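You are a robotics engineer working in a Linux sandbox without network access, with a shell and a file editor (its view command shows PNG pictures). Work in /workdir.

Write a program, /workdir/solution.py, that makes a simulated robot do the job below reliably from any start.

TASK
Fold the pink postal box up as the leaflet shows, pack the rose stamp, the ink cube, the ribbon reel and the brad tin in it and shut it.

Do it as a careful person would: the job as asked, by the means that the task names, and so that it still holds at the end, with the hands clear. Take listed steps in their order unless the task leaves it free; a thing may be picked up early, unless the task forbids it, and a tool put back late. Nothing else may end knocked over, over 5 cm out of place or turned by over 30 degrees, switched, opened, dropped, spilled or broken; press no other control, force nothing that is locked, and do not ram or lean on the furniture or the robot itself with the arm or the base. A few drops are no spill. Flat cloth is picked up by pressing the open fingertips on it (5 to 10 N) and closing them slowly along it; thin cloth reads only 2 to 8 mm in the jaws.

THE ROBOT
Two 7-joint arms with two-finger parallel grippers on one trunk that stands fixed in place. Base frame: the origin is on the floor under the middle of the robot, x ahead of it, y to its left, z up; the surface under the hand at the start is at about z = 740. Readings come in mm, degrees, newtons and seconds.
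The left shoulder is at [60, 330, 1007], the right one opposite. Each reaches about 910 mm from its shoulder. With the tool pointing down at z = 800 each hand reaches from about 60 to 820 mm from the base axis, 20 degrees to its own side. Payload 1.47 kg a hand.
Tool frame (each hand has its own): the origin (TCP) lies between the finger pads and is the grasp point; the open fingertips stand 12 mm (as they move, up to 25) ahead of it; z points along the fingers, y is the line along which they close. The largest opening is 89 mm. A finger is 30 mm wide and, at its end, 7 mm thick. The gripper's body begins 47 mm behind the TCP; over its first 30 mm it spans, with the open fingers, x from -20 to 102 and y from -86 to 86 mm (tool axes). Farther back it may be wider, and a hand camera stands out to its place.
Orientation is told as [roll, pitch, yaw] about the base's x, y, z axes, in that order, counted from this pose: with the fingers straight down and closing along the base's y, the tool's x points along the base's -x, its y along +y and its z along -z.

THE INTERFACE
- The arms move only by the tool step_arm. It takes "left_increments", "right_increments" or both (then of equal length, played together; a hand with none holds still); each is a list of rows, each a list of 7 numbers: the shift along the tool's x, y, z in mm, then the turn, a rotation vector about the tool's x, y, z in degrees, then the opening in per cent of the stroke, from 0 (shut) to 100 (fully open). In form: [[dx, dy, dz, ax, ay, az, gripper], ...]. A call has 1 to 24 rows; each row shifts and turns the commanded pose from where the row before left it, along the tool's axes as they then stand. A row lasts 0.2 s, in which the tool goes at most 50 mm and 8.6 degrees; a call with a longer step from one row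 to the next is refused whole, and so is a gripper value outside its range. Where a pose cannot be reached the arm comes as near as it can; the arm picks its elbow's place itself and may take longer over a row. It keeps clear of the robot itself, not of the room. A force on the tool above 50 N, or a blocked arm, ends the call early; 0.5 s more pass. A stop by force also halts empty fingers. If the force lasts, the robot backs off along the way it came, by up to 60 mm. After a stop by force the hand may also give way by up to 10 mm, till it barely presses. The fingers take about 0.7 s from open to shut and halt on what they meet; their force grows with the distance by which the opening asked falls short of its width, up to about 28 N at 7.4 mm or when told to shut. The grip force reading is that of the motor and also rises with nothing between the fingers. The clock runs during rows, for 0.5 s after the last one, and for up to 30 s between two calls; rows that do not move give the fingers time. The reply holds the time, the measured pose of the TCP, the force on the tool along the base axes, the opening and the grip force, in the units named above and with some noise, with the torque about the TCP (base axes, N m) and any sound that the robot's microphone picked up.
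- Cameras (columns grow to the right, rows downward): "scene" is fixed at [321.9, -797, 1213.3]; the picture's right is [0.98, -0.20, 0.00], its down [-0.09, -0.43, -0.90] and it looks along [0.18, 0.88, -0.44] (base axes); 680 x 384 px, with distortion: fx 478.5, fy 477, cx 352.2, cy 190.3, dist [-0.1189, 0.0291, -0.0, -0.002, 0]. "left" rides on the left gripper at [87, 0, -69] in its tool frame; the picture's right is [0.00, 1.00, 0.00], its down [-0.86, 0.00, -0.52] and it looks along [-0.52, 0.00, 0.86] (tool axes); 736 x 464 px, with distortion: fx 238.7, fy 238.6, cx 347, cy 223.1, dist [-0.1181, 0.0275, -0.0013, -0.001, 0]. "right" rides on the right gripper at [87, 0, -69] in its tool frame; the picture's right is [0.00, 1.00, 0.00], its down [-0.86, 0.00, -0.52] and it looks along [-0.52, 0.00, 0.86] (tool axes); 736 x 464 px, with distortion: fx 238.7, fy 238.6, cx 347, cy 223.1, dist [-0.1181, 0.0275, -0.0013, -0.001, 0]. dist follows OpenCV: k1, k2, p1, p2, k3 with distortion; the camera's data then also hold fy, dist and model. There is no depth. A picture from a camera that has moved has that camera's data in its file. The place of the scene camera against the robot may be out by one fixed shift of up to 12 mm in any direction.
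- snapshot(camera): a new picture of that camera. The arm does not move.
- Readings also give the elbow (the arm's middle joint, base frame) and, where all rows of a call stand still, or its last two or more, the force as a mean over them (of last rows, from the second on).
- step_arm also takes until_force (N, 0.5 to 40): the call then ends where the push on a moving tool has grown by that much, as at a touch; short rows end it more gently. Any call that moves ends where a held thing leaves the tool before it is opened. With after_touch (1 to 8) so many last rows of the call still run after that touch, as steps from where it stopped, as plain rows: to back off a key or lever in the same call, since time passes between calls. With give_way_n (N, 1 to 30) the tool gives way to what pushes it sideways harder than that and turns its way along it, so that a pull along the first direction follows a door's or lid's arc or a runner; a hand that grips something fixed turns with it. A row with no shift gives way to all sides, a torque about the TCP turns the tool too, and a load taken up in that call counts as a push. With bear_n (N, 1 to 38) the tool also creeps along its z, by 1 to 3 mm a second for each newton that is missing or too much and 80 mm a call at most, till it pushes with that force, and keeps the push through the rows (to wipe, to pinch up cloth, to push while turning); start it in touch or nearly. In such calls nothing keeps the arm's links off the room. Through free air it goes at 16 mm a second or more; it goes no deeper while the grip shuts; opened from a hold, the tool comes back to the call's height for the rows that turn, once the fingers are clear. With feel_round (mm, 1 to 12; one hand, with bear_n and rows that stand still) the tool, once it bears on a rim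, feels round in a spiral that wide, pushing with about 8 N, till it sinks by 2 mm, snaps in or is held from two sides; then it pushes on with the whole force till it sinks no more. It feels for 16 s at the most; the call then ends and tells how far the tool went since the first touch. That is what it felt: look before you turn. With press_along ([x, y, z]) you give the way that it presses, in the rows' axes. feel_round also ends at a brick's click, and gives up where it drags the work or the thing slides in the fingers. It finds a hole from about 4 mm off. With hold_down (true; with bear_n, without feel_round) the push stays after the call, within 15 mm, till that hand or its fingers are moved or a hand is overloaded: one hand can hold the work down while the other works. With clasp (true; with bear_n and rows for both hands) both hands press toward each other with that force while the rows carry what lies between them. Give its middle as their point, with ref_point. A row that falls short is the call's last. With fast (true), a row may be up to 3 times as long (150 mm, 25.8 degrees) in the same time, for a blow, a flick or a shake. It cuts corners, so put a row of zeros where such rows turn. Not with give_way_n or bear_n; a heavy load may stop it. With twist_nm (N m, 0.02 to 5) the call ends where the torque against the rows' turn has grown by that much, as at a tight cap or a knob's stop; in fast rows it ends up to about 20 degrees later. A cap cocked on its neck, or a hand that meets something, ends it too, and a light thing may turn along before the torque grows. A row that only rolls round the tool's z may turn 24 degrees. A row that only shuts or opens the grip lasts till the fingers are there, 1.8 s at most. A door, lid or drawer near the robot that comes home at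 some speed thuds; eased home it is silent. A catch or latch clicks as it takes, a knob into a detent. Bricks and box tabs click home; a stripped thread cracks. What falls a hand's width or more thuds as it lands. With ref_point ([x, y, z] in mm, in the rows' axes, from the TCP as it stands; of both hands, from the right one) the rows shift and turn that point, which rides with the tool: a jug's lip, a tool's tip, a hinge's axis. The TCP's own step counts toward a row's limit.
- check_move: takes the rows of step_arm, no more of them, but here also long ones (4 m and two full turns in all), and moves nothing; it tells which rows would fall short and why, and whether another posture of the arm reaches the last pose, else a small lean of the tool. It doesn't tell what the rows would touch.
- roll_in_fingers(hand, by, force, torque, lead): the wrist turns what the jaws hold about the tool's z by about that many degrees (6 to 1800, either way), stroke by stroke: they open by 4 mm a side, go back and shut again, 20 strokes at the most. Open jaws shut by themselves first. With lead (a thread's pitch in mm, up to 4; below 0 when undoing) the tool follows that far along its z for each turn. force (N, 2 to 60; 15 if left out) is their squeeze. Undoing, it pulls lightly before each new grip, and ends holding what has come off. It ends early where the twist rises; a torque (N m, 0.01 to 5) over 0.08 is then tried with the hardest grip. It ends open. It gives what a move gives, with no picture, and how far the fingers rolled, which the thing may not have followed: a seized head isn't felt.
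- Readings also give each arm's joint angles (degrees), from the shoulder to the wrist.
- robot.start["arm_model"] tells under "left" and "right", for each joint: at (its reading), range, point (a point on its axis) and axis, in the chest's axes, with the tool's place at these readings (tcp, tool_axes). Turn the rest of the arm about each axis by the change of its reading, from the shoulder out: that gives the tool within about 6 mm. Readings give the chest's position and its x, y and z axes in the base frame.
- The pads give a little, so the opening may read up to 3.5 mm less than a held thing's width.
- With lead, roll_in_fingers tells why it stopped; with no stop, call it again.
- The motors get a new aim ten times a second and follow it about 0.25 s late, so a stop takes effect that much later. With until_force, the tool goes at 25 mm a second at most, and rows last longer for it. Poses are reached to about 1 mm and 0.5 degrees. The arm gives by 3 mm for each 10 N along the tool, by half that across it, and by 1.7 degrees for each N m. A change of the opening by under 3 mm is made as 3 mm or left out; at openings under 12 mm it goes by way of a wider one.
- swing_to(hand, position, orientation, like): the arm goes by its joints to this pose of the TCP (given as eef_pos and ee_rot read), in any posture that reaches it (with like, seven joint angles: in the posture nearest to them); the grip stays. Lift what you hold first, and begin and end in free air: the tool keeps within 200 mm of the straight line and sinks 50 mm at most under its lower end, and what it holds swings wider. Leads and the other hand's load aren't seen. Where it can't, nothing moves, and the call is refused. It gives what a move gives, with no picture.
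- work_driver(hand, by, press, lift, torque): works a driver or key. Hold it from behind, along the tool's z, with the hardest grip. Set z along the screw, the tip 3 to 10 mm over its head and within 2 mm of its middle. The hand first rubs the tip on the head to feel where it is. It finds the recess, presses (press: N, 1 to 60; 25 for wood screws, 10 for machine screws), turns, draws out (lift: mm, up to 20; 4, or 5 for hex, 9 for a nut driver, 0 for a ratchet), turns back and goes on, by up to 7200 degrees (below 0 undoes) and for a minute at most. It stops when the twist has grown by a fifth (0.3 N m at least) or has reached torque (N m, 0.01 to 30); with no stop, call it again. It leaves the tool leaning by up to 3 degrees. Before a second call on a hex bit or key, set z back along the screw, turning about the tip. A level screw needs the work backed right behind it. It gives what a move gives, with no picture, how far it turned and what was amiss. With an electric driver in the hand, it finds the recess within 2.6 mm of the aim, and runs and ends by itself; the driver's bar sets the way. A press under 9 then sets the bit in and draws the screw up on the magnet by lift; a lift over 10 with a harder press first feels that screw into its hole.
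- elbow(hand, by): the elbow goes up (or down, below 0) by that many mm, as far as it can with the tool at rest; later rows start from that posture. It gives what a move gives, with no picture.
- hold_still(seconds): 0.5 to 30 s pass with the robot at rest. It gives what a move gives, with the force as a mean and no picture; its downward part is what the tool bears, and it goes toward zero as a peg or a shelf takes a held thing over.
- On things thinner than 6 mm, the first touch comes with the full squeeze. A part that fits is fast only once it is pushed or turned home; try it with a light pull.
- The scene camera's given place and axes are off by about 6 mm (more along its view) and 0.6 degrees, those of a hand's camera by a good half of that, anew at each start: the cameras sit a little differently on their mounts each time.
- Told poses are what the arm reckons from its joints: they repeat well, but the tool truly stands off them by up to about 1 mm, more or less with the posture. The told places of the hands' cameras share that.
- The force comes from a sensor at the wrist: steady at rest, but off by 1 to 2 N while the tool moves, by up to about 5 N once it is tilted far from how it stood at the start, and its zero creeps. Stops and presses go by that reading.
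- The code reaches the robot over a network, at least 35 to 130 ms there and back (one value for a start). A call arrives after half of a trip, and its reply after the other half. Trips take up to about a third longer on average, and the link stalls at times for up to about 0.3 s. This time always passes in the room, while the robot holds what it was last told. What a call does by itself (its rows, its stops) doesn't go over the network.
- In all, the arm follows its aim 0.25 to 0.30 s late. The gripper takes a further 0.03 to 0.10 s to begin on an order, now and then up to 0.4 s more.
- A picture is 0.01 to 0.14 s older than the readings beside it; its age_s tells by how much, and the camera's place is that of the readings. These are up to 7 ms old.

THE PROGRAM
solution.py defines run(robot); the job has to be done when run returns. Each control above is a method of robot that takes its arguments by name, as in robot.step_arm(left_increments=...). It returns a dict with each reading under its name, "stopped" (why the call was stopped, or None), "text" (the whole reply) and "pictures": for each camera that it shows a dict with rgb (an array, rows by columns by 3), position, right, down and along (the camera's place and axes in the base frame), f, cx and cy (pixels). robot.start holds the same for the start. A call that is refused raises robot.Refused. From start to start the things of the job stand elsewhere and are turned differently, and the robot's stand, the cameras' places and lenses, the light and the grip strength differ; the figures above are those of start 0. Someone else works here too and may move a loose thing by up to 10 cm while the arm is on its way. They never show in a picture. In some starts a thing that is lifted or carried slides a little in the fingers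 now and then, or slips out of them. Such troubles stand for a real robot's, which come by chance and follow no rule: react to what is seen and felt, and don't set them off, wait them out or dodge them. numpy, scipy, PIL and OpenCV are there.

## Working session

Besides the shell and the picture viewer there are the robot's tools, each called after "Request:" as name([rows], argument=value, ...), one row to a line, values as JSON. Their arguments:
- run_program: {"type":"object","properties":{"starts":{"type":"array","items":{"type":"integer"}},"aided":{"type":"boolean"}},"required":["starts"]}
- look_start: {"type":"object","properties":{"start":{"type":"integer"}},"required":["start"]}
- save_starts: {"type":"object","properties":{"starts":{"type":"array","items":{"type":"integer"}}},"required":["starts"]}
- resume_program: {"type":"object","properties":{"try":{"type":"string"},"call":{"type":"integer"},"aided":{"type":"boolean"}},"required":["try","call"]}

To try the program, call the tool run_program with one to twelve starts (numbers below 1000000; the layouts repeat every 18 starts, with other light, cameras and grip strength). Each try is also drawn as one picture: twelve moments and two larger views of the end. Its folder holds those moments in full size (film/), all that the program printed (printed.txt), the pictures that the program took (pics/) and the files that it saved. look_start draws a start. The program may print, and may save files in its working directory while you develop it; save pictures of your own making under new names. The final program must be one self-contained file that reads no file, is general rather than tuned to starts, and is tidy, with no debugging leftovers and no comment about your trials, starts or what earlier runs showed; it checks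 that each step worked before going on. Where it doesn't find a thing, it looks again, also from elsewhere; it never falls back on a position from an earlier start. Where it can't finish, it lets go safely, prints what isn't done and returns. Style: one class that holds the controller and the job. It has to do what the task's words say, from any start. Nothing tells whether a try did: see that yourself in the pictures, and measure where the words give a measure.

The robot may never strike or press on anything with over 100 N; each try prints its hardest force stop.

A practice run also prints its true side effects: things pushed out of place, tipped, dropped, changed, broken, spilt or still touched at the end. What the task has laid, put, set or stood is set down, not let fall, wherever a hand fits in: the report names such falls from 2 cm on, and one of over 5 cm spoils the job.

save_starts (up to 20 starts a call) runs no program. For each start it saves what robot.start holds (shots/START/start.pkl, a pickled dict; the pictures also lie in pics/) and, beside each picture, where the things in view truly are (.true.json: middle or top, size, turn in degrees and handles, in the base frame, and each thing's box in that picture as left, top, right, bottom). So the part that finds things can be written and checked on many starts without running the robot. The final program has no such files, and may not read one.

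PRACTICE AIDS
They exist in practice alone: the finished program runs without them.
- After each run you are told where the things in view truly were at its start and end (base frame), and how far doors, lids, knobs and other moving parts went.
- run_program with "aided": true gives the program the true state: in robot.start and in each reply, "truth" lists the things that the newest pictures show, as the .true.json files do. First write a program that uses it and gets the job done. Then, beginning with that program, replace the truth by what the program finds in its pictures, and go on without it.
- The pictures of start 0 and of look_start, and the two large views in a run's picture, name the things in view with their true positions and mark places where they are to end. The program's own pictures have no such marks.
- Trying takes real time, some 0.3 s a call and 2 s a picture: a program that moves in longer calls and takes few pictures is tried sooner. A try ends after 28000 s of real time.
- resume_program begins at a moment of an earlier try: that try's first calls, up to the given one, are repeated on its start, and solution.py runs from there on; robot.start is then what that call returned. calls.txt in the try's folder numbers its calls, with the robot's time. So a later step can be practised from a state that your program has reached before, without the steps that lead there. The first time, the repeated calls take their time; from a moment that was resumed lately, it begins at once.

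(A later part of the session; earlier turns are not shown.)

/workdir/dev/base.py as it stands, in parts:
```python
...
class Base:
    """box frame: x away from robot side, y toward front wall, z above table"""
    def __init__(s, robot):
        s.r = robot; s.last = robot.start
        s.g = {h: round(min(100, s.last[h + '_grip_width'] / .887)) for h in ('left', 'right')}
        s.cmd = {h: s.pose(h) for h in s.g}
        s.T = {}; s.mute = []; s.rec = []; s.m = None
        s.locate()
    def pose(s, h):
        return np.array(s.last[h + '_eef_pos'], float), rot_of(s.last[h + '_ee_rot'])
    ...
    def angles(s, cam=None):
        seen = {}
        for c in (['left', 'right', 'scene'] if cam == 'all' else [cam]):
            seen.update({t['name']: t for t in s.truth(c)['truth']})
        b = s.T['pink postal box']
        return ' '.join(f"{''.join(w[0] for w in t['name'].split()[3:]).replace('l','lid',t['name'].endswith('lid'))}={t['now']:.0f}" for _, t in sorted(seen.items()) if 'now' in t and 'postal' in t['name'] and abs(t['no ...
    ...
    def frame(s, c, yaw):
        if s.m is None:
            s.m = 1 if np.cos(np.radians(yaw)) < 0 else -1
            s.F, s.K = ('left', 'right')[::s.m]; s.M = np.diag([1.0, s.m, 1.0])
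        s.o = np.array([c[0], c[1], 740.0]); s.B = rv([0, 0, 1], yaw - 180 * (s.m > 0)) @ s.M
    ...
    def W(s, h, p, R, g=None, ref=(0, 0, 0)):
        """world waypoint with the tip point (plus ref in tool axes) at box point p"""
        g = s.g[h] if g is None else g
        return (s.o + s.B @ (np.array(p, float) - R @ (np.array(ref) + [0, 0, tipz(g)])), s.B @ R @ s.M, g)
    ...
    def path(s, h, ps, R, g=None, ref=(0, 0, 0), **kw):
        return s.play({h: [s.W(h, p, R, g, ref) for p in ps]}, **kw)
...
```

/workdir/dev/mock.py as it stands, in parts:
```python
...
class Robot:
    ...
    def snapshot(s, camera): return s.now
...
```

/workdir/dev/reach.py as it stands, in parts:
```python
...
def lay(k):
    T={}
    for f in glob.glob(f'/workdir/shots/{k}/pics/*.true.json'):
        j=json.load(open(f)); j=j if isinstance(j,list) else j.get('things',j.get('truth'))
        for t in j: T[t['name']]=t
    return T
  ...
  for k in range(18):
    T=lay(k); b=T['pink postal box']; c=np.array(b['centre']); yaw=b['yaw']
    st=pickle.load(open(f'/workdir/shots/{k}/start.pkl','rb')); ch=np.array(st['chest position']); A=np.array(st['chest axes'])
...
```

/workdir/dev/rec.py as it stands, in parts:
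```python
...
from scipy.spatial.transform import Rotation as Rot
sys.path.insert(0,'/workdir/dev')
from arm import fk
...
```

View /workdir/pics/t2.png

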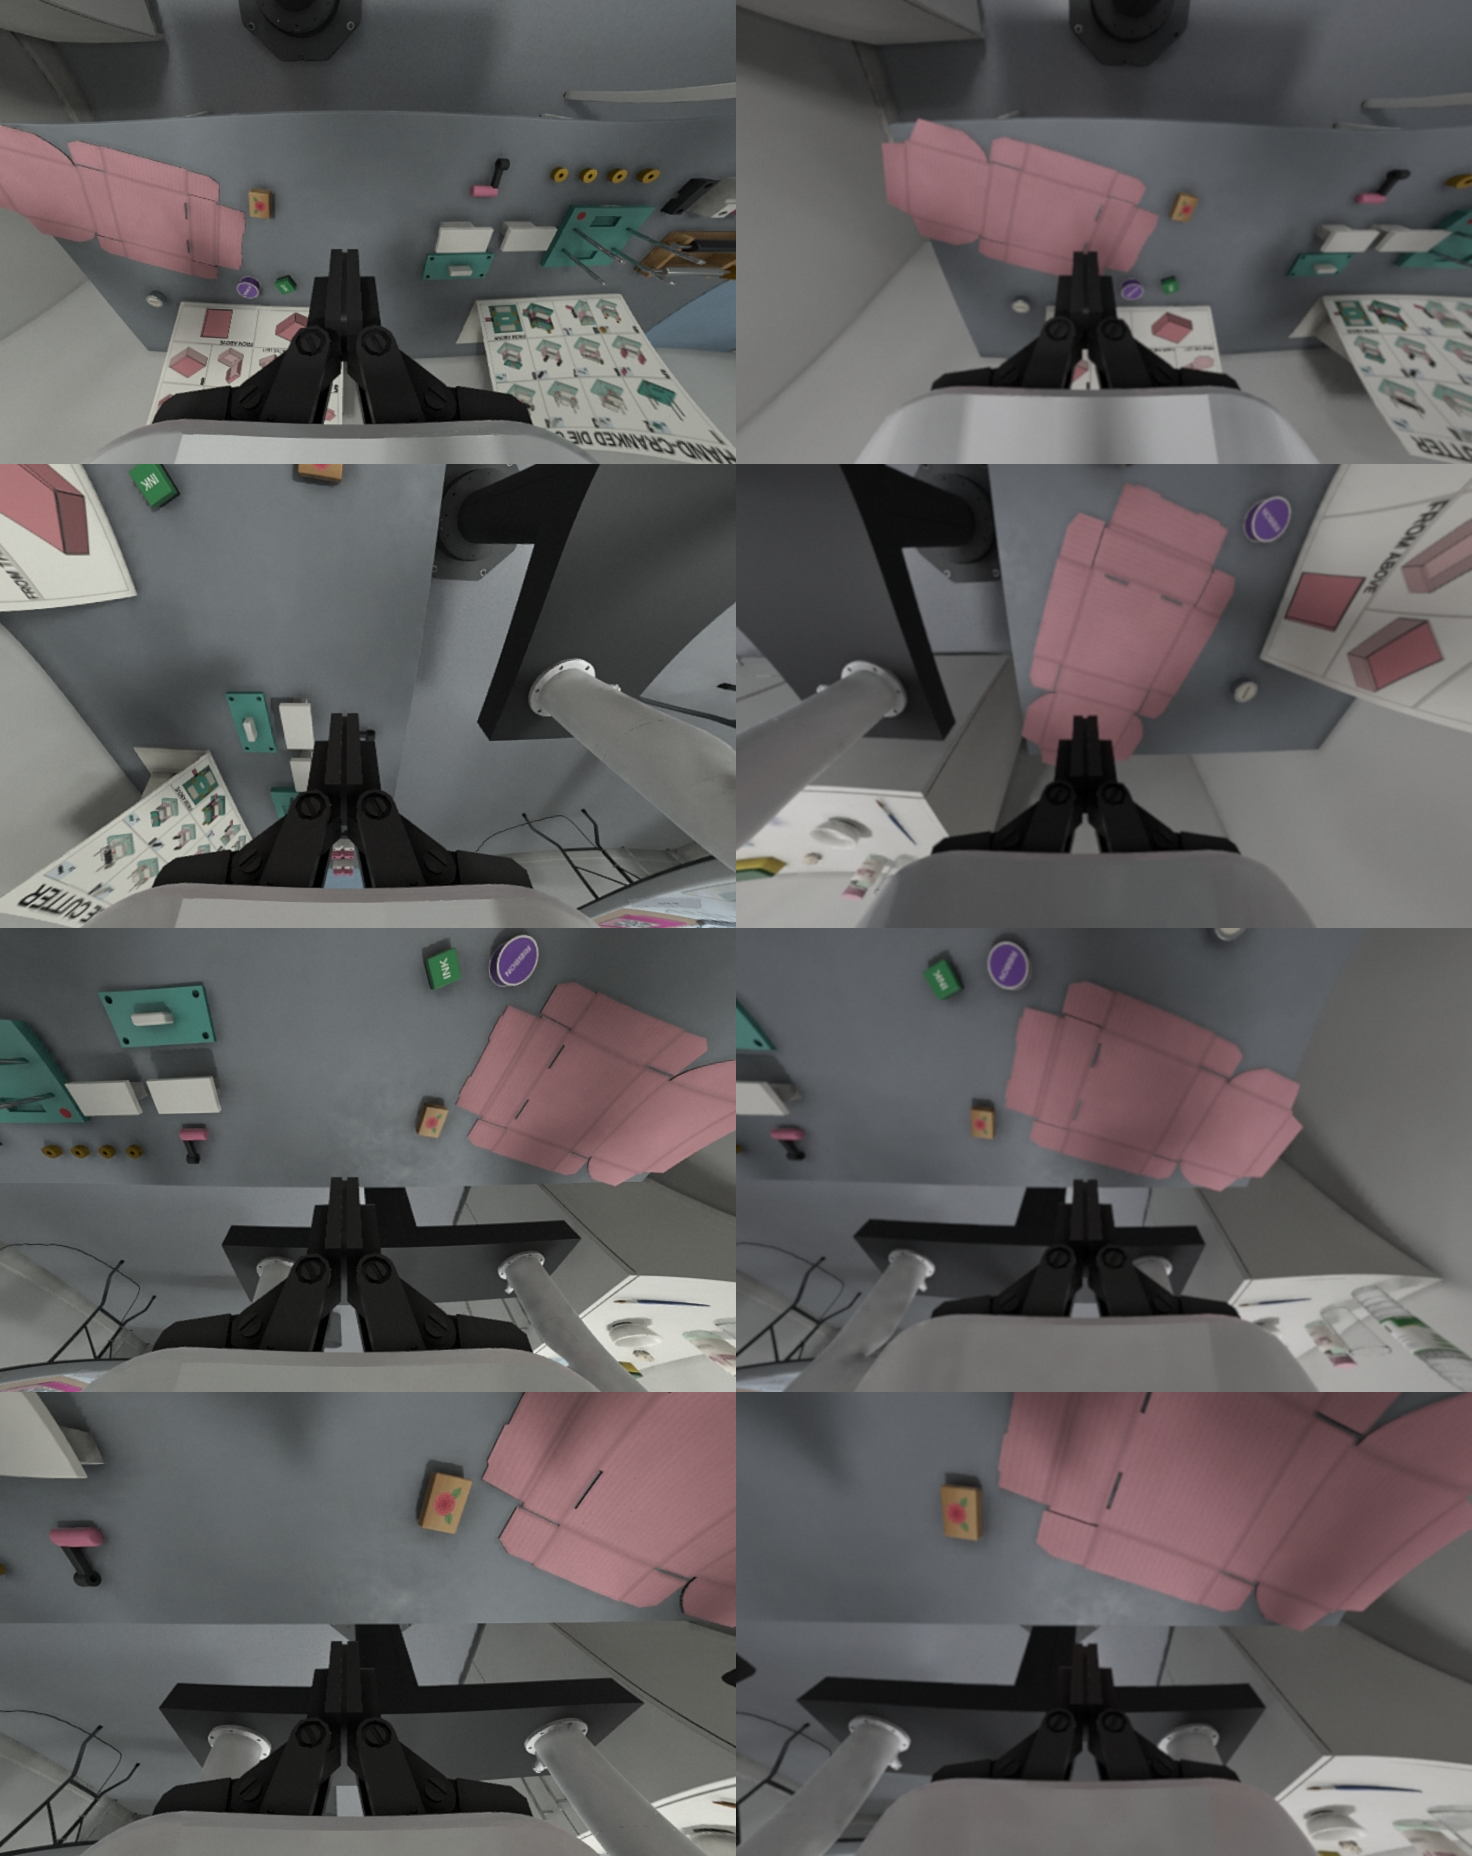

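```bash
cd /workdir; cat > src/a_head.py <<'E'
"""Folds the pink postal box, packs the four things in it and shuts it.

Lengths are in mm, angles in degrees, forces in N. Most moves are laid out in the box
frame: its origin is on the table under the middle of the box's floor, x points away
from the robot, y toward the front wall and z up. Where the lid lies to the robot's left,
that frame is a mirror image and the two hands swap their parts.
"""
import cv2
import numpy as np
from scipy import ndimage
from scipy.spatial.transform import Rotation

X, Y, Z = np.eye(3)
HANDS = ('left', 'right')
STROKE = 88.7
TABLE = 740.0
TOOL_DOWN = np.diag([-1.0, 1.0, -1.0])


def vec(*values):
    return np.array(values, float)


def unit(v):
    return v / np.linalg.norm(v, axis=-1, keepdims=True)


def cos_sin(angle):
    return np.cos(np.radians(angle)), np.sin(np.radians(angle))


def turn(axis, angle):
    return Rotation.from_rotvec(np.multiply(axis, np.radians(angle))).as_matrix()


def wrap(angle, period=360):
    return (angle + period / 2) % period - period / 2


def sweep(start, end, step):
    """Even steps of at most `step` from `start` (left out) to `end`."""
    return np.linspace(start, end, int(np.ceil(abs(end - start) / step)) + 1)[1:]


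def cut_pattern():
    """The blank's panels as name: (parent, point on its crease, way out, flat outline)."""
    def both(half):
        return half + [(-x, y) for x, y in half[::-1]]

    panels = {
        'floor': (None, None, None, both([(81.5, -81.5), (81.5, 81.5)])),
        'front': ('floor', (0, 81.5), Y, both([(81.5, 81.5), (81.5, 132.6)])),
        'rim': ('front', (0, 132.6), Y, both([(78, 132.6), (78, 139.4)])),
        'inner': ('rim', (0, 139.4), Y, both([(78, 139.4), (76, 187.5)])),
        'back': ('floor', (0, -81.5), -Y, both([(81.5, -132.6), (81.5, -81.5)])),
        'lid': ('back', (0, -132.6), -Y, both([(77, -285.5), (77, -132.6)])),
        'flap': ('lid', (0, -285.5), -Y, both([(60, -328), (72, -285.5)])),
    }
    wall = [(81.5, -78.3), (132.5, -78.3), (132.5, 78.3), (81.5, 78.3)]
    ear = [(84, 78.3), (130, 78.3), (130, 119), (120, 136.5), (84, 136.5)]
    wing = [(77, -137.6), (77, -277.6), (120, -262.6), (120.5, -185.6), (116, -174.6),
            (109, -162.6), (98, -149.6), (88, -141.6)]
    for side, sx in (('near', -1), ('far', 1)):
        panels[side] = ('floor', (81.5 * sx, 0), X * sx, [(x * sx, y) for x, y in wall])
        panels[f'{side} wing'] = ('lid', (77 * sx, 0), X * sx, [(x * sx, y) for x, y in wing])
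        for end, sy in (('back', -1), ('front', 1)):
            outline = [(x * sx, y * sy) for x, y in ear]
            panels[f'{side} {end} ear'] = (side, (0, 78.3 * sy), Y * sy, outline)
    return panels


PANELS = cut_pattern()


E
cat > src/c_vision.py <<'E'

    # ------------------------------------------------------------------ the box's model

    def set_place(self, place):
        """Puts the box frame at `place`: x, y and turn in the base frame."""
        self.place = np.array(place, float)
        self.origin = vec(place[0], place[1], TABLE)
        self.axes = turn(Z, place[2]) @ np.diag([1, self.mirror, 1])

    def to_box(self, points):
        return (points - self.origin) @ self.axes

    def to_base(self, points):
        return self.origin + np.asarray(points, float) @ self.axes.T

    def panel_frames(self):
        """For each panel, the turn and shift that take its flat outline to where it is."""
        frames = {'floor': (np.eye(3), np.zeros(3))}
        for name, (parent, crease, out, _) in list(PANELS.items())[1:]:
            axes, shift = frames[parent]
            fold, pivot = turn(np.cross(out, Z), self.angles[name]), vec(*crease, 1.5)
            frames[name] = (axes @ fold, shift + axes @ (pivot - fold @ pivot))
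        return frames

    @staticmethod
    def panel_edges(name):
        """A panel's corners and edge normals, and points along its edges with their
        normals and with a mark on those that lie on a crease."""
        corners = np.array(PANELS[name][3], float)
        spans = np.roll(corners, -1, 0) - corners
        normals = unit(spans[:, ::-1] * [1, -1])
        normals *= np.sign(((corners - corners.mean(0)) * normals).sum(1))[:, None]
        creases = [(c, out[:2]) for n, (parent, c, out, _) in PANELS.items()
                   if parent and name in (n, parent)]
        rows = []
        for corner, span, normal in zip(corners, spans, normals):
            length = np.linalg.norm(span)
            creased = any(abs(normal @ out) > .999 and abs((corner - c) @ out) < .1
                          for c, out in creases)
            for along in np.arange(3, length - 2.9, 4):
                rows.append([*(corner + span * along / length), 1.5, *normal, 0, creased])
        rows = np.array(rows)
        return corners, normals, rows[:, :3], rows[:, 3:6], rows[:, 6] > 0

    def depths(self, eye, points, frames):
        """How far along the rays from `eye` to `points` (1 = there) each panel is hit."""
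        depths = {}
        for name, (axes, shift) in frames.items():
            corners, normals = self.edges[name][:2]
            start, rays = (eye - shift) @ axes, (points - eye) @ axes
            face = 3.0 if start[2] > 1.5 else 0.0
            depth = (face - start[2]) / (rays[:, 2] + 1e-9)
            hits = start[:2] + rays[:, :2] * depth[:, None]
            inside = (hits @ normals.T < (corners * normals).sum(1) + .5).all(1)
            depths[name] = np.where(inside & (depth > 0), depth, np.inf)
        return depths

    # ------------------------------------------------------------------ seeing the box

    @staticmethod
    def pinkness(rgb):
        red, green, blue = np.moveaxis(cv2.GaussianBlur(rgb.astype(np.float32), (0, 0), .9), 2, 0)
        tint = np.abs(blue - green - .2 * (red - green))
        return (red - green - .5 * tint) / (red + green + blue + 15)

    def snap(self, hand):
        view = dict(self.robot.snapshot(camera=hand)['pictures'][hand], hand=hand)
        view['pink'] = self.pinkness(view['rgb'])
        return view

    def camera(self, view):
        """A view's place and axes, corrected by what is known of the camera's mount."""
        axes = np.array([view['right'], view['down'], view['along']], float)
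        mount = self.mounts[view['hand']]
        return view['position'] + mount[:3] @ axes, turn(mount[3:], 1) @ axes

    def project(self, view, points):
        """The pixels of base-frame points; those outside the field of view get -1000."""
        position, axes = self.camera(view)
        x, y, z = np.moveaxis((points - position) @ axes.T, -1, 0)
        x, y = x / np.maximum(z, 1), y / np.maximum(z, 1)
        k1, k2, p1, p2, k3 = view['dist']
        r2 = x * x + y * y
        gain = 1 + r2 * (k1 + r2 * (k2 + r2 * k3))
        u = view['f'] * (x * gain + 2 * p1 * x * y + p2 * (r2 + 2 * x * x)) + view['cx']
        v = view['fy'] * (y * gain + p1 * (r2 + 2 * y * y) + 2 * p2 * x * y) + view['cy']
        return np.where(((z > 1) & (r2 < 4))[..., None], np.stack([u, v], -1), -1000)

    @staticmethod
    def sample(image, pixels, outside=np.nan):
        return cv2.remap(image, pixels.astype(np.float32), None, cv2.INTER_LINEAR,
                         borderValue=[outside] * 3)

    def borders(self, view):
        """The points of the model at which pink should end in this view: their panels,
        their flat places, their pixels and the way out of the pink in the picture."""
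        eye, frames = self.to_box(self.camera(view)[0]), self.panel_frames()
        parts = []
        for name, (axes, shift) in frames.items():
            _, _, flat, normals, creased = self.edges[name]
            rays = flat - (eye - shift) @ axes
            pixel = np.linalg.norm(rays, axis=1, keepdims=True) / view['f']
            along = np.cross(normals, Z)
            out = unit(np.cross(rays, along))
            out *= np.sign((out * normals).sum(1, keepdims=True))
            flat = flat + np.where(creased[:, None], 1.5 * out, -1.5 * Z * np.sign(rays[:, 2:]))
            fluted = ~creased & (-3 * (unit(rays) * normals).sum(1) > 2 * pixel[:, 0])
            parts.append((np.full(len(flat), name), flat, flat @ axes.T + shift,
                          out @ axes.T * pixel, along @ axes.T, fluted))
        names, flat, points, out, along, fluted = map(np.concatenate, zip(*parts))
        within = self.depths(eye, points - 4 * out, frames)
        own = np.select([names == name for name in within], list(within.values()))
        beyond = np.min(list(self.depths(eye, points + 3 * out, frames).values()), 0)
        pixels, ahead, aside = (self.project(view, self.to_base(points + step))
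                                for step in (0, along, out))
        normals = (ahead - pixels)[:, ::-1] * [1, -1]
        normals *= ((aside - pixels) * normals).sum(1, keepdims=True)
        keep = (np.isfinite(own) & (own <= np.min(list(within.values()), 0))
                & (beyond > np.where(fluted, 1.05, 1e6)) & normals.any(1)
                & (pixels > 5).all(1) & (pixels < vec(*view['pink'].shape[::-1]) - 6).all(1))
        return names[keep], flat[keep], pixels[keep], unit(normals[keep])

    def match(self, view, reach):
        """Pairs the model's border points with where pink ends within `reach` pixels."""
        names, flat, pixels, normals = self.borders(view)
        if not len(names):
            return names, flat, pixels, normals, np.zeros(0)
        steps = np.arange(-reach - 2, reach + 2.1, .5)
        pink = self.sample(view['pink'], pixels[:, None] + steps[:, None] * normals[:, None])
        drop = np.nan_to_num(pink[:, :-6] - pink[:, 6:])
        peak = ((drop[:, 1:-1] >= np.maximum(drop[:, :-2], drop[:, 2:]))
                & (pink[:, 1:-7] > .055) & (pink[:, 7:-1] < .06))
        worth = peak * drop[:, 1:-1] / (1 + (steps[4:-4] / reach) ** 2)
        rows, best = np.arange(len(names)), worth.argmax(1)
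        before, top, after = (drop[rows, best + i] for i in range(3))
        offsets = steps[4 + best] + .25 * (after - before) / (2 * top - before - after + 1e-6)
        keep = peak[rows, best] & (top > .04)
        found = pixels + offsets[:, None] * normals
        return names[keep], flat[keep], found[keep], normals[keep], offsets[keep]

    def fit(self, views, free=(), mounts=False, reaches=(10, 6, 3, 2, 2)):
        """Fits the box's place, the `free` panels' angles and, if asked, the cameras'
        mounts to the views. Returns how many border points agree with the result."""
        def load(state):
            self.set_place(state[:3])
            self.angles.update(zip(free, state[3:]))
            if mounts:
                self.mounts = dict(zip(HANDS, state[-12:].reshape(2, 6)))

        def errors(state):
            load(state)
            frames, parts = self.panel_frames(), []
            for view, (names, flat, found, normals, _) in zip(views, matches):
                points = flat.copy()
                for name in set(names):
                    points[names == name] = flat[names == name] @ frames[name][0].T + frames[name][1]
                pixels = self.project(view, self.to_base(points))
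                parts.append(((pixels - found) * normals).sum(1))
            return np.concatenate(parts)

        guess = vec(*self.place, *(self.angles[name] for name in free))
        spread = vec(10, 10, 3, *[5] * len(free))
        state = guess.copy()
        if mounts:
            state = np.r_[state, self.mounts['left'], self.mounts['right']]
            guess, spread = np.r_[guess, np.zeros(12)], np.r_[spread, ([2] * 3 + [.4] * 3) * 2]
        for reach in reaches:
            matches = [self.match(view, reach) for view in views]
            error = errors(state)
            slopes = np.stack([errors(state + d) - error for d in np.eye(len(state)) * .02], 1) / .02
            step = np.zeros(len(state))
            for _ in range(6):
                weight = 1 / (1 + ((error + slopes @ step) / (reach / 3)) ** 2)
                normal = slopes.T * weight @ slopes + np.diag(spread ** -2)
                step = np.linalg.solve(normal, (guess - state) / spread ** 2 - slopes.T * weight @ error)
            state = state + step
            load(state)
        return int((np.abs(errors(state)) < 1).sum())

    def table_grid(self, height, cell=4):
        """Base-frame points over the work area at a height, rows along x, columns along y."""
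        x, y = np.mgrid[100:940:cell, -720:720:cell]
        return np.stack([x, y, np.full(x.shape, TABLE + height)], -1)

    def find_blank(self, views):
        """Searches the table for the flat blank's outline. Returns its middle and turn."""
        grid = self.table_grid(3)
        votes = np.array([self.sample(view['pink'], self.project(view, grid)) for view in views])
        pink = np.where((votes > .06).any(0), 1., np.where(np.isnan(votes).all(0), 0., -1.))
        best = (0, None)
        for yaw in range(-180, 180, 3):
            shape = np.zeros((181, 181), np.uint8)
            for *_, outline in PANELS.values():
                corners = np.array(outline) @ turn(Z, yaw)[:2, :2].T / 4 + 90
                cv2.fillPoly(shape, [np.round(corners[:, ::-1]).astype(np.int32)], 1)
            ring = cv2.dilate(shape, np.ones((9, 9))) - shape
            score = cv2.filter2D(pink, -1, (shape - 2. * ring) / (shape + 2 * ring).sum(),
                                 borderType=cv2.BORDER_CONSTANT)
            if score.max() > best[0]:
                best = (score.max(), vec(*grid.reshape(-1, 3)[score.argmax(), :2], yaw))
        return best[1] if best[0] > .6 else None
E
cat > dev/off.py <<'E'
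"""offline helpers: build the class from src without a robot"""
import sys, glob, json, pickle, numpy as np, cv2
np.set_printoptions(suppress=True, precision=2, linewidth=220)
sys.path.insert(0, '/workdir/dev')
from reach import lay
def source():
    fs = sorted(glob.glob('/workdir/src/[a-z]_*.py'))
    return ''.join(open(f).read() for f in fs)
ns = {}
src = source()
if 'class ' not in src: src = src.replace("PANELS = cut_pattern()\n\n\n", "PANELS = cut_pattern()\nclass BoxPacker:\n    pass\n")
exec(compile(src, 'job', 'exec'), ns); globals().update({k: v for k, v in ns.items() if not k.startswith('__')})
def blank(mirror=1):
    b = BoxPacker.__new__(BoxPacker); b.mirror = mirror; b.angles = dict.fromkeys(PANELS, 0.); b.mounts = {h: np.zeros(6) for h in HANDS}
    b.edges = {n: b.panel_edges(n) for n in PANELS}; return b
PIV = {'right side': (-81.5, 0), 'left side': (81.5, 0), 'front wall': (0, 81.5), 'wall top': (0, 132.6), 'inner wall': (0, 139.4), 'back wall': (0, -81.5), 'lid': (0, -132.6), 'lid flap': (0, -285.5)}
def true_place(T):
    """least squares pose (unmirrored yaw) from the flat blank's rounded pivots"""
    P = np.array([(0, 0)] + [p for n, p in PIV.items() if 'pink postal box ' + n in T]); Q = np.array([T['pink postal box']['centre'][:2]] + [T['pink postal box ' + n]['pivot'][:2] for n in PIV if 'pink postal box ' + n in T])
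    p, q = P - P.mean(0), Q - Q.mean(0); a = np.arctan2((p[:, 0] * q[:, 1] - p[:, 1] * q[:, 0]).sum(), (p * q).sum())
    return np.array([*(Q.mean(0) - turn(Z, np.degrees(a))[:2, :2] @ P.mean(0)), np.degrees(a)])
def overlay(b, v, reach=3, scale=1):
    im = cv2.resize(v['rgb'][:, :, ::-1], None, fx=scale, fy=scale, interpolation=cv2.INTER_CUBIC).copy()
    P = lambda p: tuple(int(round((c + .5) * scale - .5)) for c in p)
    for p in b.borders(v)[2]: cv2.circle(im, P(p), scale // 2, (255, 0, 0), -1)
    for p in b.match(v, reach)[2]: cv2.circle(im, P(p), scale // 2, (0, 255, 0), -1)
    return im
def pic(prefix):
    c = json.load(open(prefix + '.json')); c = {k: (np.array(v) if isinstance(v, list) else v) for k, v in c.items()}
    c['rgb'] = cv2.imread(prefix + '.png')[:, :, ::-1].copy(); c['hand'] = prefix.split('_')[-1]; c['pink'] = BoxPacker.pinkness(c['rgb']); return c
E
cat > dev/t1.py <<'E'
from off import *
import time
res = {}
for k in (20, 21, 27, 28, 31, 34):
    vs = pickle.load(open(f'/workdir/runs/060_start{k}/views.pkl', 'rb')); b = blank()
    for v in vs: v['pink'] = b.pinkness(v['rgb'])
    t = time.time(); p = b.find_blank(vs[:2]); t1 = time.time(); b.set_place(p); n = b.fit(vs, mounts=True, reaches=(14, 10, 6, 4, 3, 2, 2))
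    tp = true_place(lay(k % 18)); print(k, p, n, 'err', b.place - tp, b.mounts['left'], b.mounts['right'], f'{t1-t:.1f} {time.time()-t1:.1f}')
    print('   ', [(len(b.borders(v)[0]), len(m[0]), round(float(np.median(m[4])), 2), round(float(m[4].std()), 2)) for v in vs for m in [b.match(v, 3)] if len(m[0])])
    for v in vs:
        names, flat, found, normals, off = b.match(v, 3)
        d = np.linalg.norm(b.to_base(flat) - b.camera(v)[0], axis=1)
        for nm, f, o, dd in zip(names, flat, off, d):
            if dd < 380: res.setdefault((nm.replace('near', 'S').replace('far', 'S'), round(abs(f[0])), round(f[1])), []).append(o * dd / 238)
import itertools
for nm, g in itertools.groupby(sorted(res), key=lambda k: k[0]): print(nm, ' '.join(f'{k[1]},{k[2]}:{np.median(res[k]):.1f}' for k in list(g)[::2] if len(res[k]) > 5))
E
cd dev; python3 t1.py
```

```text
20 [508.  88. -48.] 1516 err [-0.43  0.61  0.09] [ 1.81 -0.55 -0.1  -0.04  0.03  0.3 ] [-2.14  1.84  2.58 -0.21 -0.57 -0.24] 0.6 0.6
    [(354, 328, 0.12, 0.47), (354, 288, 0.42, 0.97), (205, 203, 0.45, 0.98), (139, 99, 0.02, 1.63), (350, 341, 0.27, 1.0), (349, 293, 0.1, 0.85), (262, 257, -0.0, 1.11), (236, 197, 0.31, 0.64)]
21 [ 468.  -72. -177.] 1905 err [-0.2  -0.23  0.1 ] [ 2.63 -1.72 -0.69 -0.07  0.27  0.04] [ 3.05  2.19  3.78  0.23 -0.11 -0.04] 0.6 0.6
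    [(350, 338, 0.27, 0.54), (350, 344, 0.11, 0.72), (177, 175, 0.51, 0.74), (169, 166, 0.45, 0.78), (348, 327, 0.52, 0.51), (349, 336, 0.24, 0.66), (301, 297, -0.13, 0.63), (280, 270, -0.01, 0.89)]
27 [ 532. -228.  -18.] 1626 err [-0.86  1.64  0.01] [ 4.3   2.57 10.36  0.06  0.33 -0.05] [-1.56  0.02 -2.5  -0.03 -0.24  0.38] 0.6 0.6
    [(275, 266, 0.5, 0.64), (349, 327, 0.12, 0.41), (352, 308, 0.0, 0.67), (289, 286, 0.13, 0.62), (352, 341, -0.04, 0.6), (133, 132, 0.32, 0.7), (197, 196, 0.05, 0.83)]
28 [388.  -8. -18.] 1397 err [ 0.8   0.25 -0.03] [-2.78 -2.05 -0.78  0.08 -0.44  0.09] [ 0.3  -2.84  1.89  0.17 -0.11 -0.16] 0.6 0.6
    [(329, 326, 0.26, 0.56), (339, 180, 0.09, 0.5), (135, 126, 0.31, 0.92), (210, 104, 0.65, 1.09), (346, 303, 0.44, 1.0), (351, 245, 0.39, 0.9), (352, 331, 0.11, 1.04), (356, 210, 0.11, 1.33)]
31 [380.  16. -15.] 1790 err [0.47 0.68 0.1 ] [ 2.48  2.36  1.05 -0.37  0.38  0.41] [ 5.47 -0.58 -3.26 -0.3  -0.16 -0.09] 0.6 0.6
    [(342, 326, 0.37, 0.82), (349, 346, 0.06, 0.49), (145, 118, 0.95, 0.74), (202, 198, 0.39, 0.97), (348, 292, 0.42, 0.95), (347, 308, 0.25, 0.48), (352, 295, 0.2, 1.07), (356, 327, -0.12, 0.81)]
34 [ 460. -184.   24.] 1230 err [0.45 0.73 0.11] [ 4.71  3.27 -2.63  0.2   0.27  0.06] [-0.55  0.22 -0.3   0.33  0.52  0.24] 0.6 0.6
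    [(334, 270, 0.09, 0.84), (351, 192, 0.07, 0.53), (331, 192, 0.06, 0.56), (291, 254, 0.17, 0.45), (353, 186, 0.0, 0.45), (187, 169, 0.04, 0.74), (229, 106, -0.02, 0.77)]
S 132,-75:-0.5 132,-67:-0.3 132,-59:-0.3 132,-51:-0.3 132,-43:-0.2 132,-35:-0.0 132,-27:-0.0 132,-19:-0.1 132,-11:-0.2 132,-3:-0.1 132,5:-0.2 132,13:-0.2 132,21:-0.3 132,29:-0.1 132,37:-0.3 132,45:-0.1 132,53:-0.3 132,61:-0.4 132,69:-0.6
S back ear 93,-136:0.2 101,-136:0.9 109,-136:0.8 117,-136:0.8 125,-129:0.2 129,-122:-0.4 130,-109:0.7 130,-101:0.7 130,-93:0.5 130,-85:0.5
S front ear 84,134:-0.1 93,136:1.1 101,136:1.0 109,136:1.1 117,136:0.9 125,129:0.0 129,122:-0.3 130,85:0.3 130,93:0.3 130,101:0.5 130,109:0.4
S wing 93,-145:0.3 96,-148:0.1 104,-157:-0.4 107,-160:-1.0 112,-169:-1.6 114,-172:-1.3 119,-183:-1.1 120,-256:-0.3 120,-248:-0.3 120,-240:-0.5 120,-232:-0.5 120,-224:-0.4 120,-216:-0.5 120,-208:-0.7 120,-200:-0.6 120,-192:-0.5
flap 
front 
inner 1,188:0.8 5,188:0.7 9,188:0.5 13,188:0.7 17,188:0.5 21,188:0.8 25,188:0.7 29,188:2.9 33,188:2.6 37,188:2.7 41,188:2.7 45,188:2.8 49,188:2.9 53,188:2.9 57,188:3.2 65,188:0.7 69,188:0.4 73,188:0.9 76,178:0.4 76,182:0.2 77,153:0.9 77,157:1.1 77,161:0.6 77,165:0.3 77,169:0.3 77,173:0.2 78,142:0.8 78,146:0.7 78,150:0.8
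lid 78,-138:-0.5
rim 78,136:0.8
```

```bash
cd /workdir/dev; cat > t2.py <<'E'
from off import *
for k in list(range(18)):
    T = lay(k); b = blank(); b.set_place(true_place(T)); o = []
    for h in HANDS:
        v = pic(f'/workdir/shots/{k}/pics/000_{h}')
        g = np.stack(np.meshgrid(np.arange(-70, 70, 5), np.arange(-280, 180, 5), [3]), -1).reshape(-1, 1, 3)
        s = b.sample(v['rgb'].astype(np.float32), b.project(v, b.to_base(g))).reshape(-1, 3); p = np.nanmedian(s, 0)
        g = np.stack(np.meshgrid([-150, -160, 145, 150], np.arange(-280, 180, 5), [0]), -1).reshape(-1, 1, 3)
        t = np.nanmedian(b.sample(v['rgb'].astype(np.float32), b.project(v, b.to_base(g))).reshape(-1, 3), 0)
        body = np.median(v['rgb'][440:, 250:450].reshape(-1, 3), 0)
        o.append(f'{p.round().astype(int)} {p[0]/p[1]:.2f} {p[2]/p[1]:.2f} T {t[0]/t[1]:.2f} {t[2]/t[1]:.2f} B {body[0]/body[1]:.2f} {body[2]/body[1]:.2f}')
    print(k, ' | '.join(o))
k = 28; vs = pickle.load(open(f'/workdir/runs/060_start{k}/views.pkl', 'rb')); b = blank()
for v in vs: v['pink'] = b.pinkness(v['rgb'])
b.set_place(b.find_blank(vs[:2])); b.fit(vs, mounts=True, reaches=(14, 10, 6, 4, 3, 2, 2))
cv2.imwrite('/workdir/pics/t2.png', np.vstack([overlay(b, vs[6], 3, 2)[:560], overlay(b, vs[7], 3, 2)[:560]]))
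E
python3 t2.py
```

```text
0 [187 132 136] 1.41 1.02 T 1.00 1.01 B 1.03 0.97 | [178 128 136] 1.38 1.06 T 0.97 1.04 B 1.00 1.01
1 [162 117 121] 1.39 1.04 T 0.96 1.01 B 1.00 0.99 | [152 110 115] 1.38 1.05 T 0.96 1.03 B 0.99 0.99
2 [156 119 130] 1.31 1.09 T 0.91 1.08 B 0.95 1.04 | [158 114 119] 1.38 1.05 T 0.97 1.02 B 1.01 0.99
3 [147 111 123] 1.33 1.11 T 0.92 1.09 B 0.96 1.05 | [157 117 129] 1.35 1.11 T 0.94 1.08 B 0.98 1.03
4 [136 101 105] 1.35 1.04 T 0.94 1.03 B 0.97 0.99 | [145 102 105] 1.43 1.03 T 1.00 1.01 B 1.02 0.97
5 [165 120 126] 1.37 1.05 T 0.96 1.03 B 0.99 1.00 | [163 115 117] 1.42 1.02 T 1.01 1.01 B 1.03 0.97
6 [146 110 129] 1.32 1.17 T 0.93 1.15 B 0.95 1.10 | [151 110 123] 1.37 1.11 T 0.97 1.09 B 0.99 1.04
7 [161 111 111] 1.45 1.01 T 1.02 0.99 B 1.05 0.95 | [142  98  99] 1.45 1.01 T 1.00 0.99 B 1.05 0.97
8 [161 115 119] 1.40 1.04 T 0.98 1.02 B 1.01 0.98 | [156 110 113] 1.42 1.03 T 1.00 1.02 B 1.03 0.98
9 [221 156 159] 1.42 1.01 T 1.03 1.00 B 1.05 0.98 | [203 147 153] 1.38 1.04 T 1.00 1.00 B 1.01 0.99
10 [163 123 136] 1.33 1.11 T 0.93 1.08 B 0.97 1.04 | [175 128 139] 1.36 1.08 T 0.93 1.06 B 0.99 1.03
11 [148 102 101] 1.44 0.98 T 1.01 0.97 B 1.04 0.94 | [157 111 108] 1.42 0.98 T 0.98 0.95 B 1.02 0.94
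12 [181 133 142] 1.36 1.07 T 0.97 1.05 B 1.00 1.01 | [191 140 150] 1.37 1.07 T 0.97 1.06 B 1.01 1.02
13 [125  91  97] 1.37 1.07 T 0.95 1.05 B 0.98 1.01 | [155 109 115] 1.42 1.05 T 0.98 1.03 B 1.03 0.99
14 [173 134 144] 1.29 1.08 T 0.92 1.06 B 0.96 1.03 | [204 155 158] 1.32 1.02 T 0.95 1.01 B 0.98 0.98
15 [148 102 102] 1.45 1.00 T 1.00 0.98 B 1.03 0.96 | [184 128 125] 1.43 0.97 T 1.01 0.96 B 1.04 0.92
16 [177 134 145] 1.32 1.08 T 0.95 1.07 B 0.97 1.04 | [194 144 156] 1.34 1.08 T 0.96 1.08 B 0.99 1.03
17 [161 117 120] 1.38 1.03 T 0.96 1.01 B 0.99 0.98 | [156 113 117] 1.37 1.03 T 0.97 1.01 B 0.99 0.98
```

View /workdir/pics/t2.png

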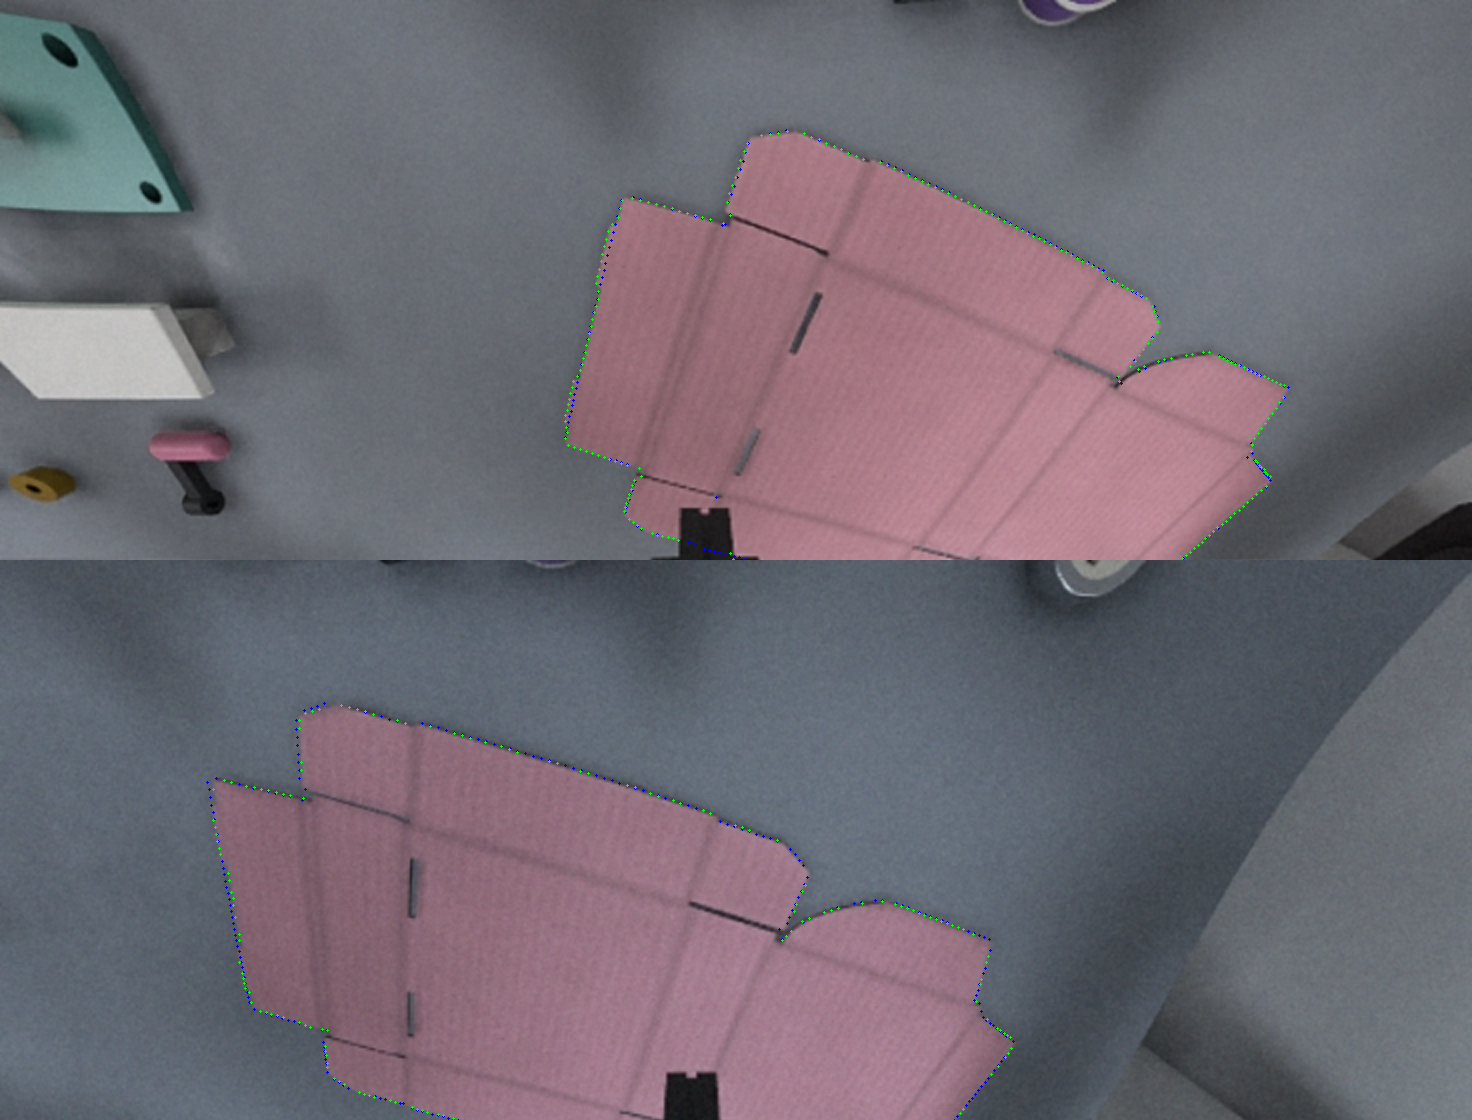

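```bash
cd /workdir; python3 - <<'E'
import re
s=open('src/a_head.py').read()
s=s.replace("both([(78, 132.6), (78, 139.4)])","both([(78.6, 132.6), (78.6, 139.4)])").replace("both([(78, 139.4), (76, 187.5)])","both([(78.6, 139.4), (76.2, 188)])")
s=s.replace("ear = [(84, 78.3), (130, 78.3), (130, 119), (120, 136.5), (84, 136.5)]","ear = [(84, 78.3), (130.5, 78.3), (130.5, 117.5), (120.7, 137.3), (84, 137.3)]")
s=s.replace("""    wing = [(77, -137.6), (77, -277.6), (120, -262.6), (120.5, -185.6), (116, -174.6),
            (109, -162.6), (98, -149.6), (88, -141.6)]""","""    wing = [(77, -137.6), (77, -277.6), (119.8, -262.6), (119.8, -186), (114, -174),
            (107.5, -162.6), (98, -149.6), (88, -141.4)]""")
open('src/a_head.py','w').write(s)
s=open('src/c_vision.py').read()
s=s.replace("""                rows.append([*(corner + span * along / length), 1.5, *normal, 0, creased])
""","""                x, y = corner + span * along / length
                tab = 2.5 * (name == 'inner' and normal[1] > .9 and 26 < abs(x) < 63)
                rows.append([x, y + tab, 1.5, *normal, 0, creased])
""")
a=s.index("    @staticmethod\n    def pinkness"); b=s.index("    def camera(")
s=s[:a]+'''    def snap(self, hand):
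        return self.develop(self.robot.snapshot(camera=hand)['pictures'][hand], hand)

    def develop(self, picture, hand):
        """Balances a picture's colours on the gripper's white body and rates them for pink."""
        if hand not in self.whites:
            body = picture['rgb'][-24:, 250:450].reshape(-1, 3).mean(0)
            self.whites[hand] = body / body.mean()
        colour = cv2.GaussianBlur((picture['rgb'] / self.whites[hand]).astype(np.float32), (0, 0), .9)
        red, green, blue = np.moveaxis(colour, 2, 0)
        pink = (red - green - .5 * np.abs(blue - green - .13 * (red - green))) / (colour.sum(2) + 15)
        return dict(picture, hand=hand, colour=colour, pink=pink)

'''+s[b:]
s=s.replace("(pink[:, 1:-7] > .055) & (pink[:, 7:-1] < .06)","(pink[:, 1:-7] > .05) & (pink[:, 7:-1] < .05)").replace("(votes > .06)","(votes > .05)")
open('src/c_vision.py','w').write(s)
s=open('dev/off.py').read()
s=s.replace("b.edges =","b.whites = {}; b.edges =").replace("def pic(prefix):","def pic(b, prefix):").replace("c['hand'] = prefix.split('_')[-1]; c['pink'] = BoxPacker.pinkness(c['rgb']); return c","return b.develop(c, prefix.split('_')[-1])")
s+='''def survey(k, run='060'):
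    b = blank(); vs = [b.develop(v, v['hand']) for v in pickle.load(open(f'/workdir/runs/{run}_start{k}/views.pkl', 'rb'))]
    b.set_place(b.find_blank(vs[:2])); n = b.fit(vs, mounts=True, reaches=(14, 10, 6, 4, 3, 2, 2)); return b, vs, n
'''
open('dev/off.py','w').write(s)
E
cd dev; cat > t1.py <<'E'
from off import *
res = {}; W = []
for k in (20, 21, 27, 28, 31, 34):
    b, vs, n = survey(k)
    tp = true_place(lay(k % 18)); print(k, n, 'err', b.place - tp, b.mounts['left'], b.mounts['right'])
    print('   ', [(len(b.borders(v)[0]), len(m[0]), round(float(np.median(m[4])), 1), round(float(m[4].std()), 2)) for v in vs for m in [b.match(v, 3)] if len(m[0])])
    for v in vs:
        names, flat, found, normals, off = b.match(v, 3)
        d = np.linalg.norm(b.to_base(flat) - b.camera(v)[0], axis=1)
        for nm, f, o, dd in zip(names, flat, off, d):
            if dd < 420: res.setdefault((nm.replace('near', 'S').replace('far', 'S'), round(abs(f[0])), round(f[1])), []).append(o * dd / 238)
    g = b.table_grid(0, 3); W.append(np.hstack([b.sample(vs[i]['colour'], b.project(vs[i], g), 0)[::-1, ::-1] for i in (0, 1, 4, 5)]))
import itertools
for nm, g in itertools.groupby(sorted(res), key=lambda k: k[0]): print(nm, ' '.join(f'{k[1]},{k[2]}:{np.median(res[k]):.1f}' for k in list(g)[::3] if len(res[k]) > 2))
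cv2.imwrite('/workdir/pics/t2.png', np.vstack(W)[:, :, ::-1].clip(0, 255).astype(np.uint8))
E
python3 t1.py
```

```text
20 1653 err [-0.6   0.23  0.12] [ 2.07 -0.07 -0.74 -0.08  0.06  0.28] [-1.36  2.34  2.64 -0.24 -0.51 -0.26]
    [(357, 331, 0.0, 0.5), (357, 305, 0.4, 0.9), (203, 194, 0.2, 0.96), (140, 108, 0.3, 1.31), (352, 343, 0.2, 0.95), (351, 297, 0.0, 0.71), (268, 260, 0.0, 1.12), (237, 198, 0.4, 0.58)]
21 2209 err [-0.23 -0.25  0.08] [ 2.35 -1.48 -1.54 -0.06  0.24  0.02] [ 2.71  2.4   3.46  0.22 -0.14 -0.07]
    [(354, 349, 0.1, 0.42), (350, 348, 0.1, 0.44), (178, 178, 0.5, 0.44), (166, 166, 0.4, 0.39), (352, 336, 0.4, 0.39), (352, 338, 0.2, 0.37), (302, 300, -0.0, 0.38), (284, 281, -0.0, 0.44)]
27 1765 err [-1.04  0.73 -0.13] [ 4.09  2.71  9.25  0.06  0.37 -0.11] [-1.5   0.47 -3.75 -0.07 -0.21  0.32]
    [(279, 272, 0.5, 0.34), (353, 329, 0.1, 0.36), (355, 313, 0.0, 0.44), (292, 291, 0.2, 0.39), (353, 345, 0.1, 0.59), (134, 132, 0.2, 0.42), (203, 199, 0.2, 0.59)]
28 1874 err [ 0.58 -0.42  0.07] [-2.68 -1.73 -1.33  0.05 -0.43  0.08] [ 0.68 -2.22  1.13  0.09 -0.06 -0.14]
    [(331, 328, 0.3, 0.49), (341, 341, 0.1, 0.53), (135, 134, 0.2, 0.7), (212, 208, 0.4, 0.9), (348, 306, 0.4, 1.05), (353, 307, 0.3, 0.88), (355, 338, 0.1, 1.04), (360, 326, -0.0, 1.14)]
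31 1915 err [0.53 1.84 0.06] [ 3.5   1.59  1.44 -0.26  0.48  0.37] [ 4.54  0.61 -4.41 -0.44 -0.15 -0.22]
    [(344, 340, 0.3, 0.45), (350, 346, 0.2, 0.87), (145, 143, 0.7, 0.53), (203, 186, 0.6, 0.82), (349, 312, 0.3, 0.71), (352, 312, 0.3, 0.47), (352, 330, 0.2, 0.77), (359, 324, 0.0, 0.73)]
34 1907 err [0.35 0.55 0.16] [ 3.24  4.88 -3.04  0.01  0.19  0.1 ] [-0.37  0.56 -0.82  0.31  0.56  0.3 ]
    [(338, 329, 0.1, 0.51), (354, 348, 0.2, 0.34), (334, 302, 0.0, 0.48), (295, 281, 0.3, 0.38), (353, 338, 0.1, 0.49), (190, 188, 0.1, 0.36), (233, 225, -0.1, 0.49)]
S 132,-75:-0.1 132,-63:0.0 132,-51:0.1 132,-39:0.1 132,-27:0.1 132,-15:0.1 132,-3:0.1 132,9:0.1 132,21:0.1 132,33:0.1 132,45:0.0 132,57:0.1 132,69:-0.1
S back ear 84,-134:-1.0 98,-137:0.3 110,-137:0.2 122,-135:-0.2 127,-124:0.3 130,-109:0.4 130,-97:0.3 130,-85:0.3
S front ear 84,134:-0.3 98,137:1.0 110,137:1.3 122,135:0.0 127,124:0.4 130,85:0.0 130,97:0.1 130,109:0.2
S wing 80,-277:2.2 87,-274:1.7 95,-271:1.4 101,-154:0.1 106,-267:1.1 111,-168:0.2 117,-180:-0.0 120,-256:0.1 120,-244:0.3 120,-232:0.4 120,-220:0.5 120,-208:0.3 120,-196:0.4
flap 1,-328:0.7 7,-328:0.7 13,-328:0.7 19,-328:1.2 25,-328:0.7 31,-328:1.0 37,-328:1.0 43,-328:1.2 49,-328:1.5 55,-328:0.9 61,-323:2.0 63,-317:0.7 65,-311:1.5 66,-306:0.9 68,-300:1.2 70,-294:0.8 71,-288:1.2
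front 78,134:0.9
inner 1,188:0.5 7,188:0.5 13,188:0.6 19,188:0.5 25,188:0.5 31,190:0.3 37,190:0.8 43,190:0.9 49,190:1.1 55,190:0.8 61,190:-0.7 67,188:0.3 73,188:0.1 77,162:0.2 77,169:-0.1 77,174:0.2 77,181:-0.2 78,146:0.3 78,153:0.1 78,158:0.2
lid 78,-282:-0.2
rim 79,136:0.2
```

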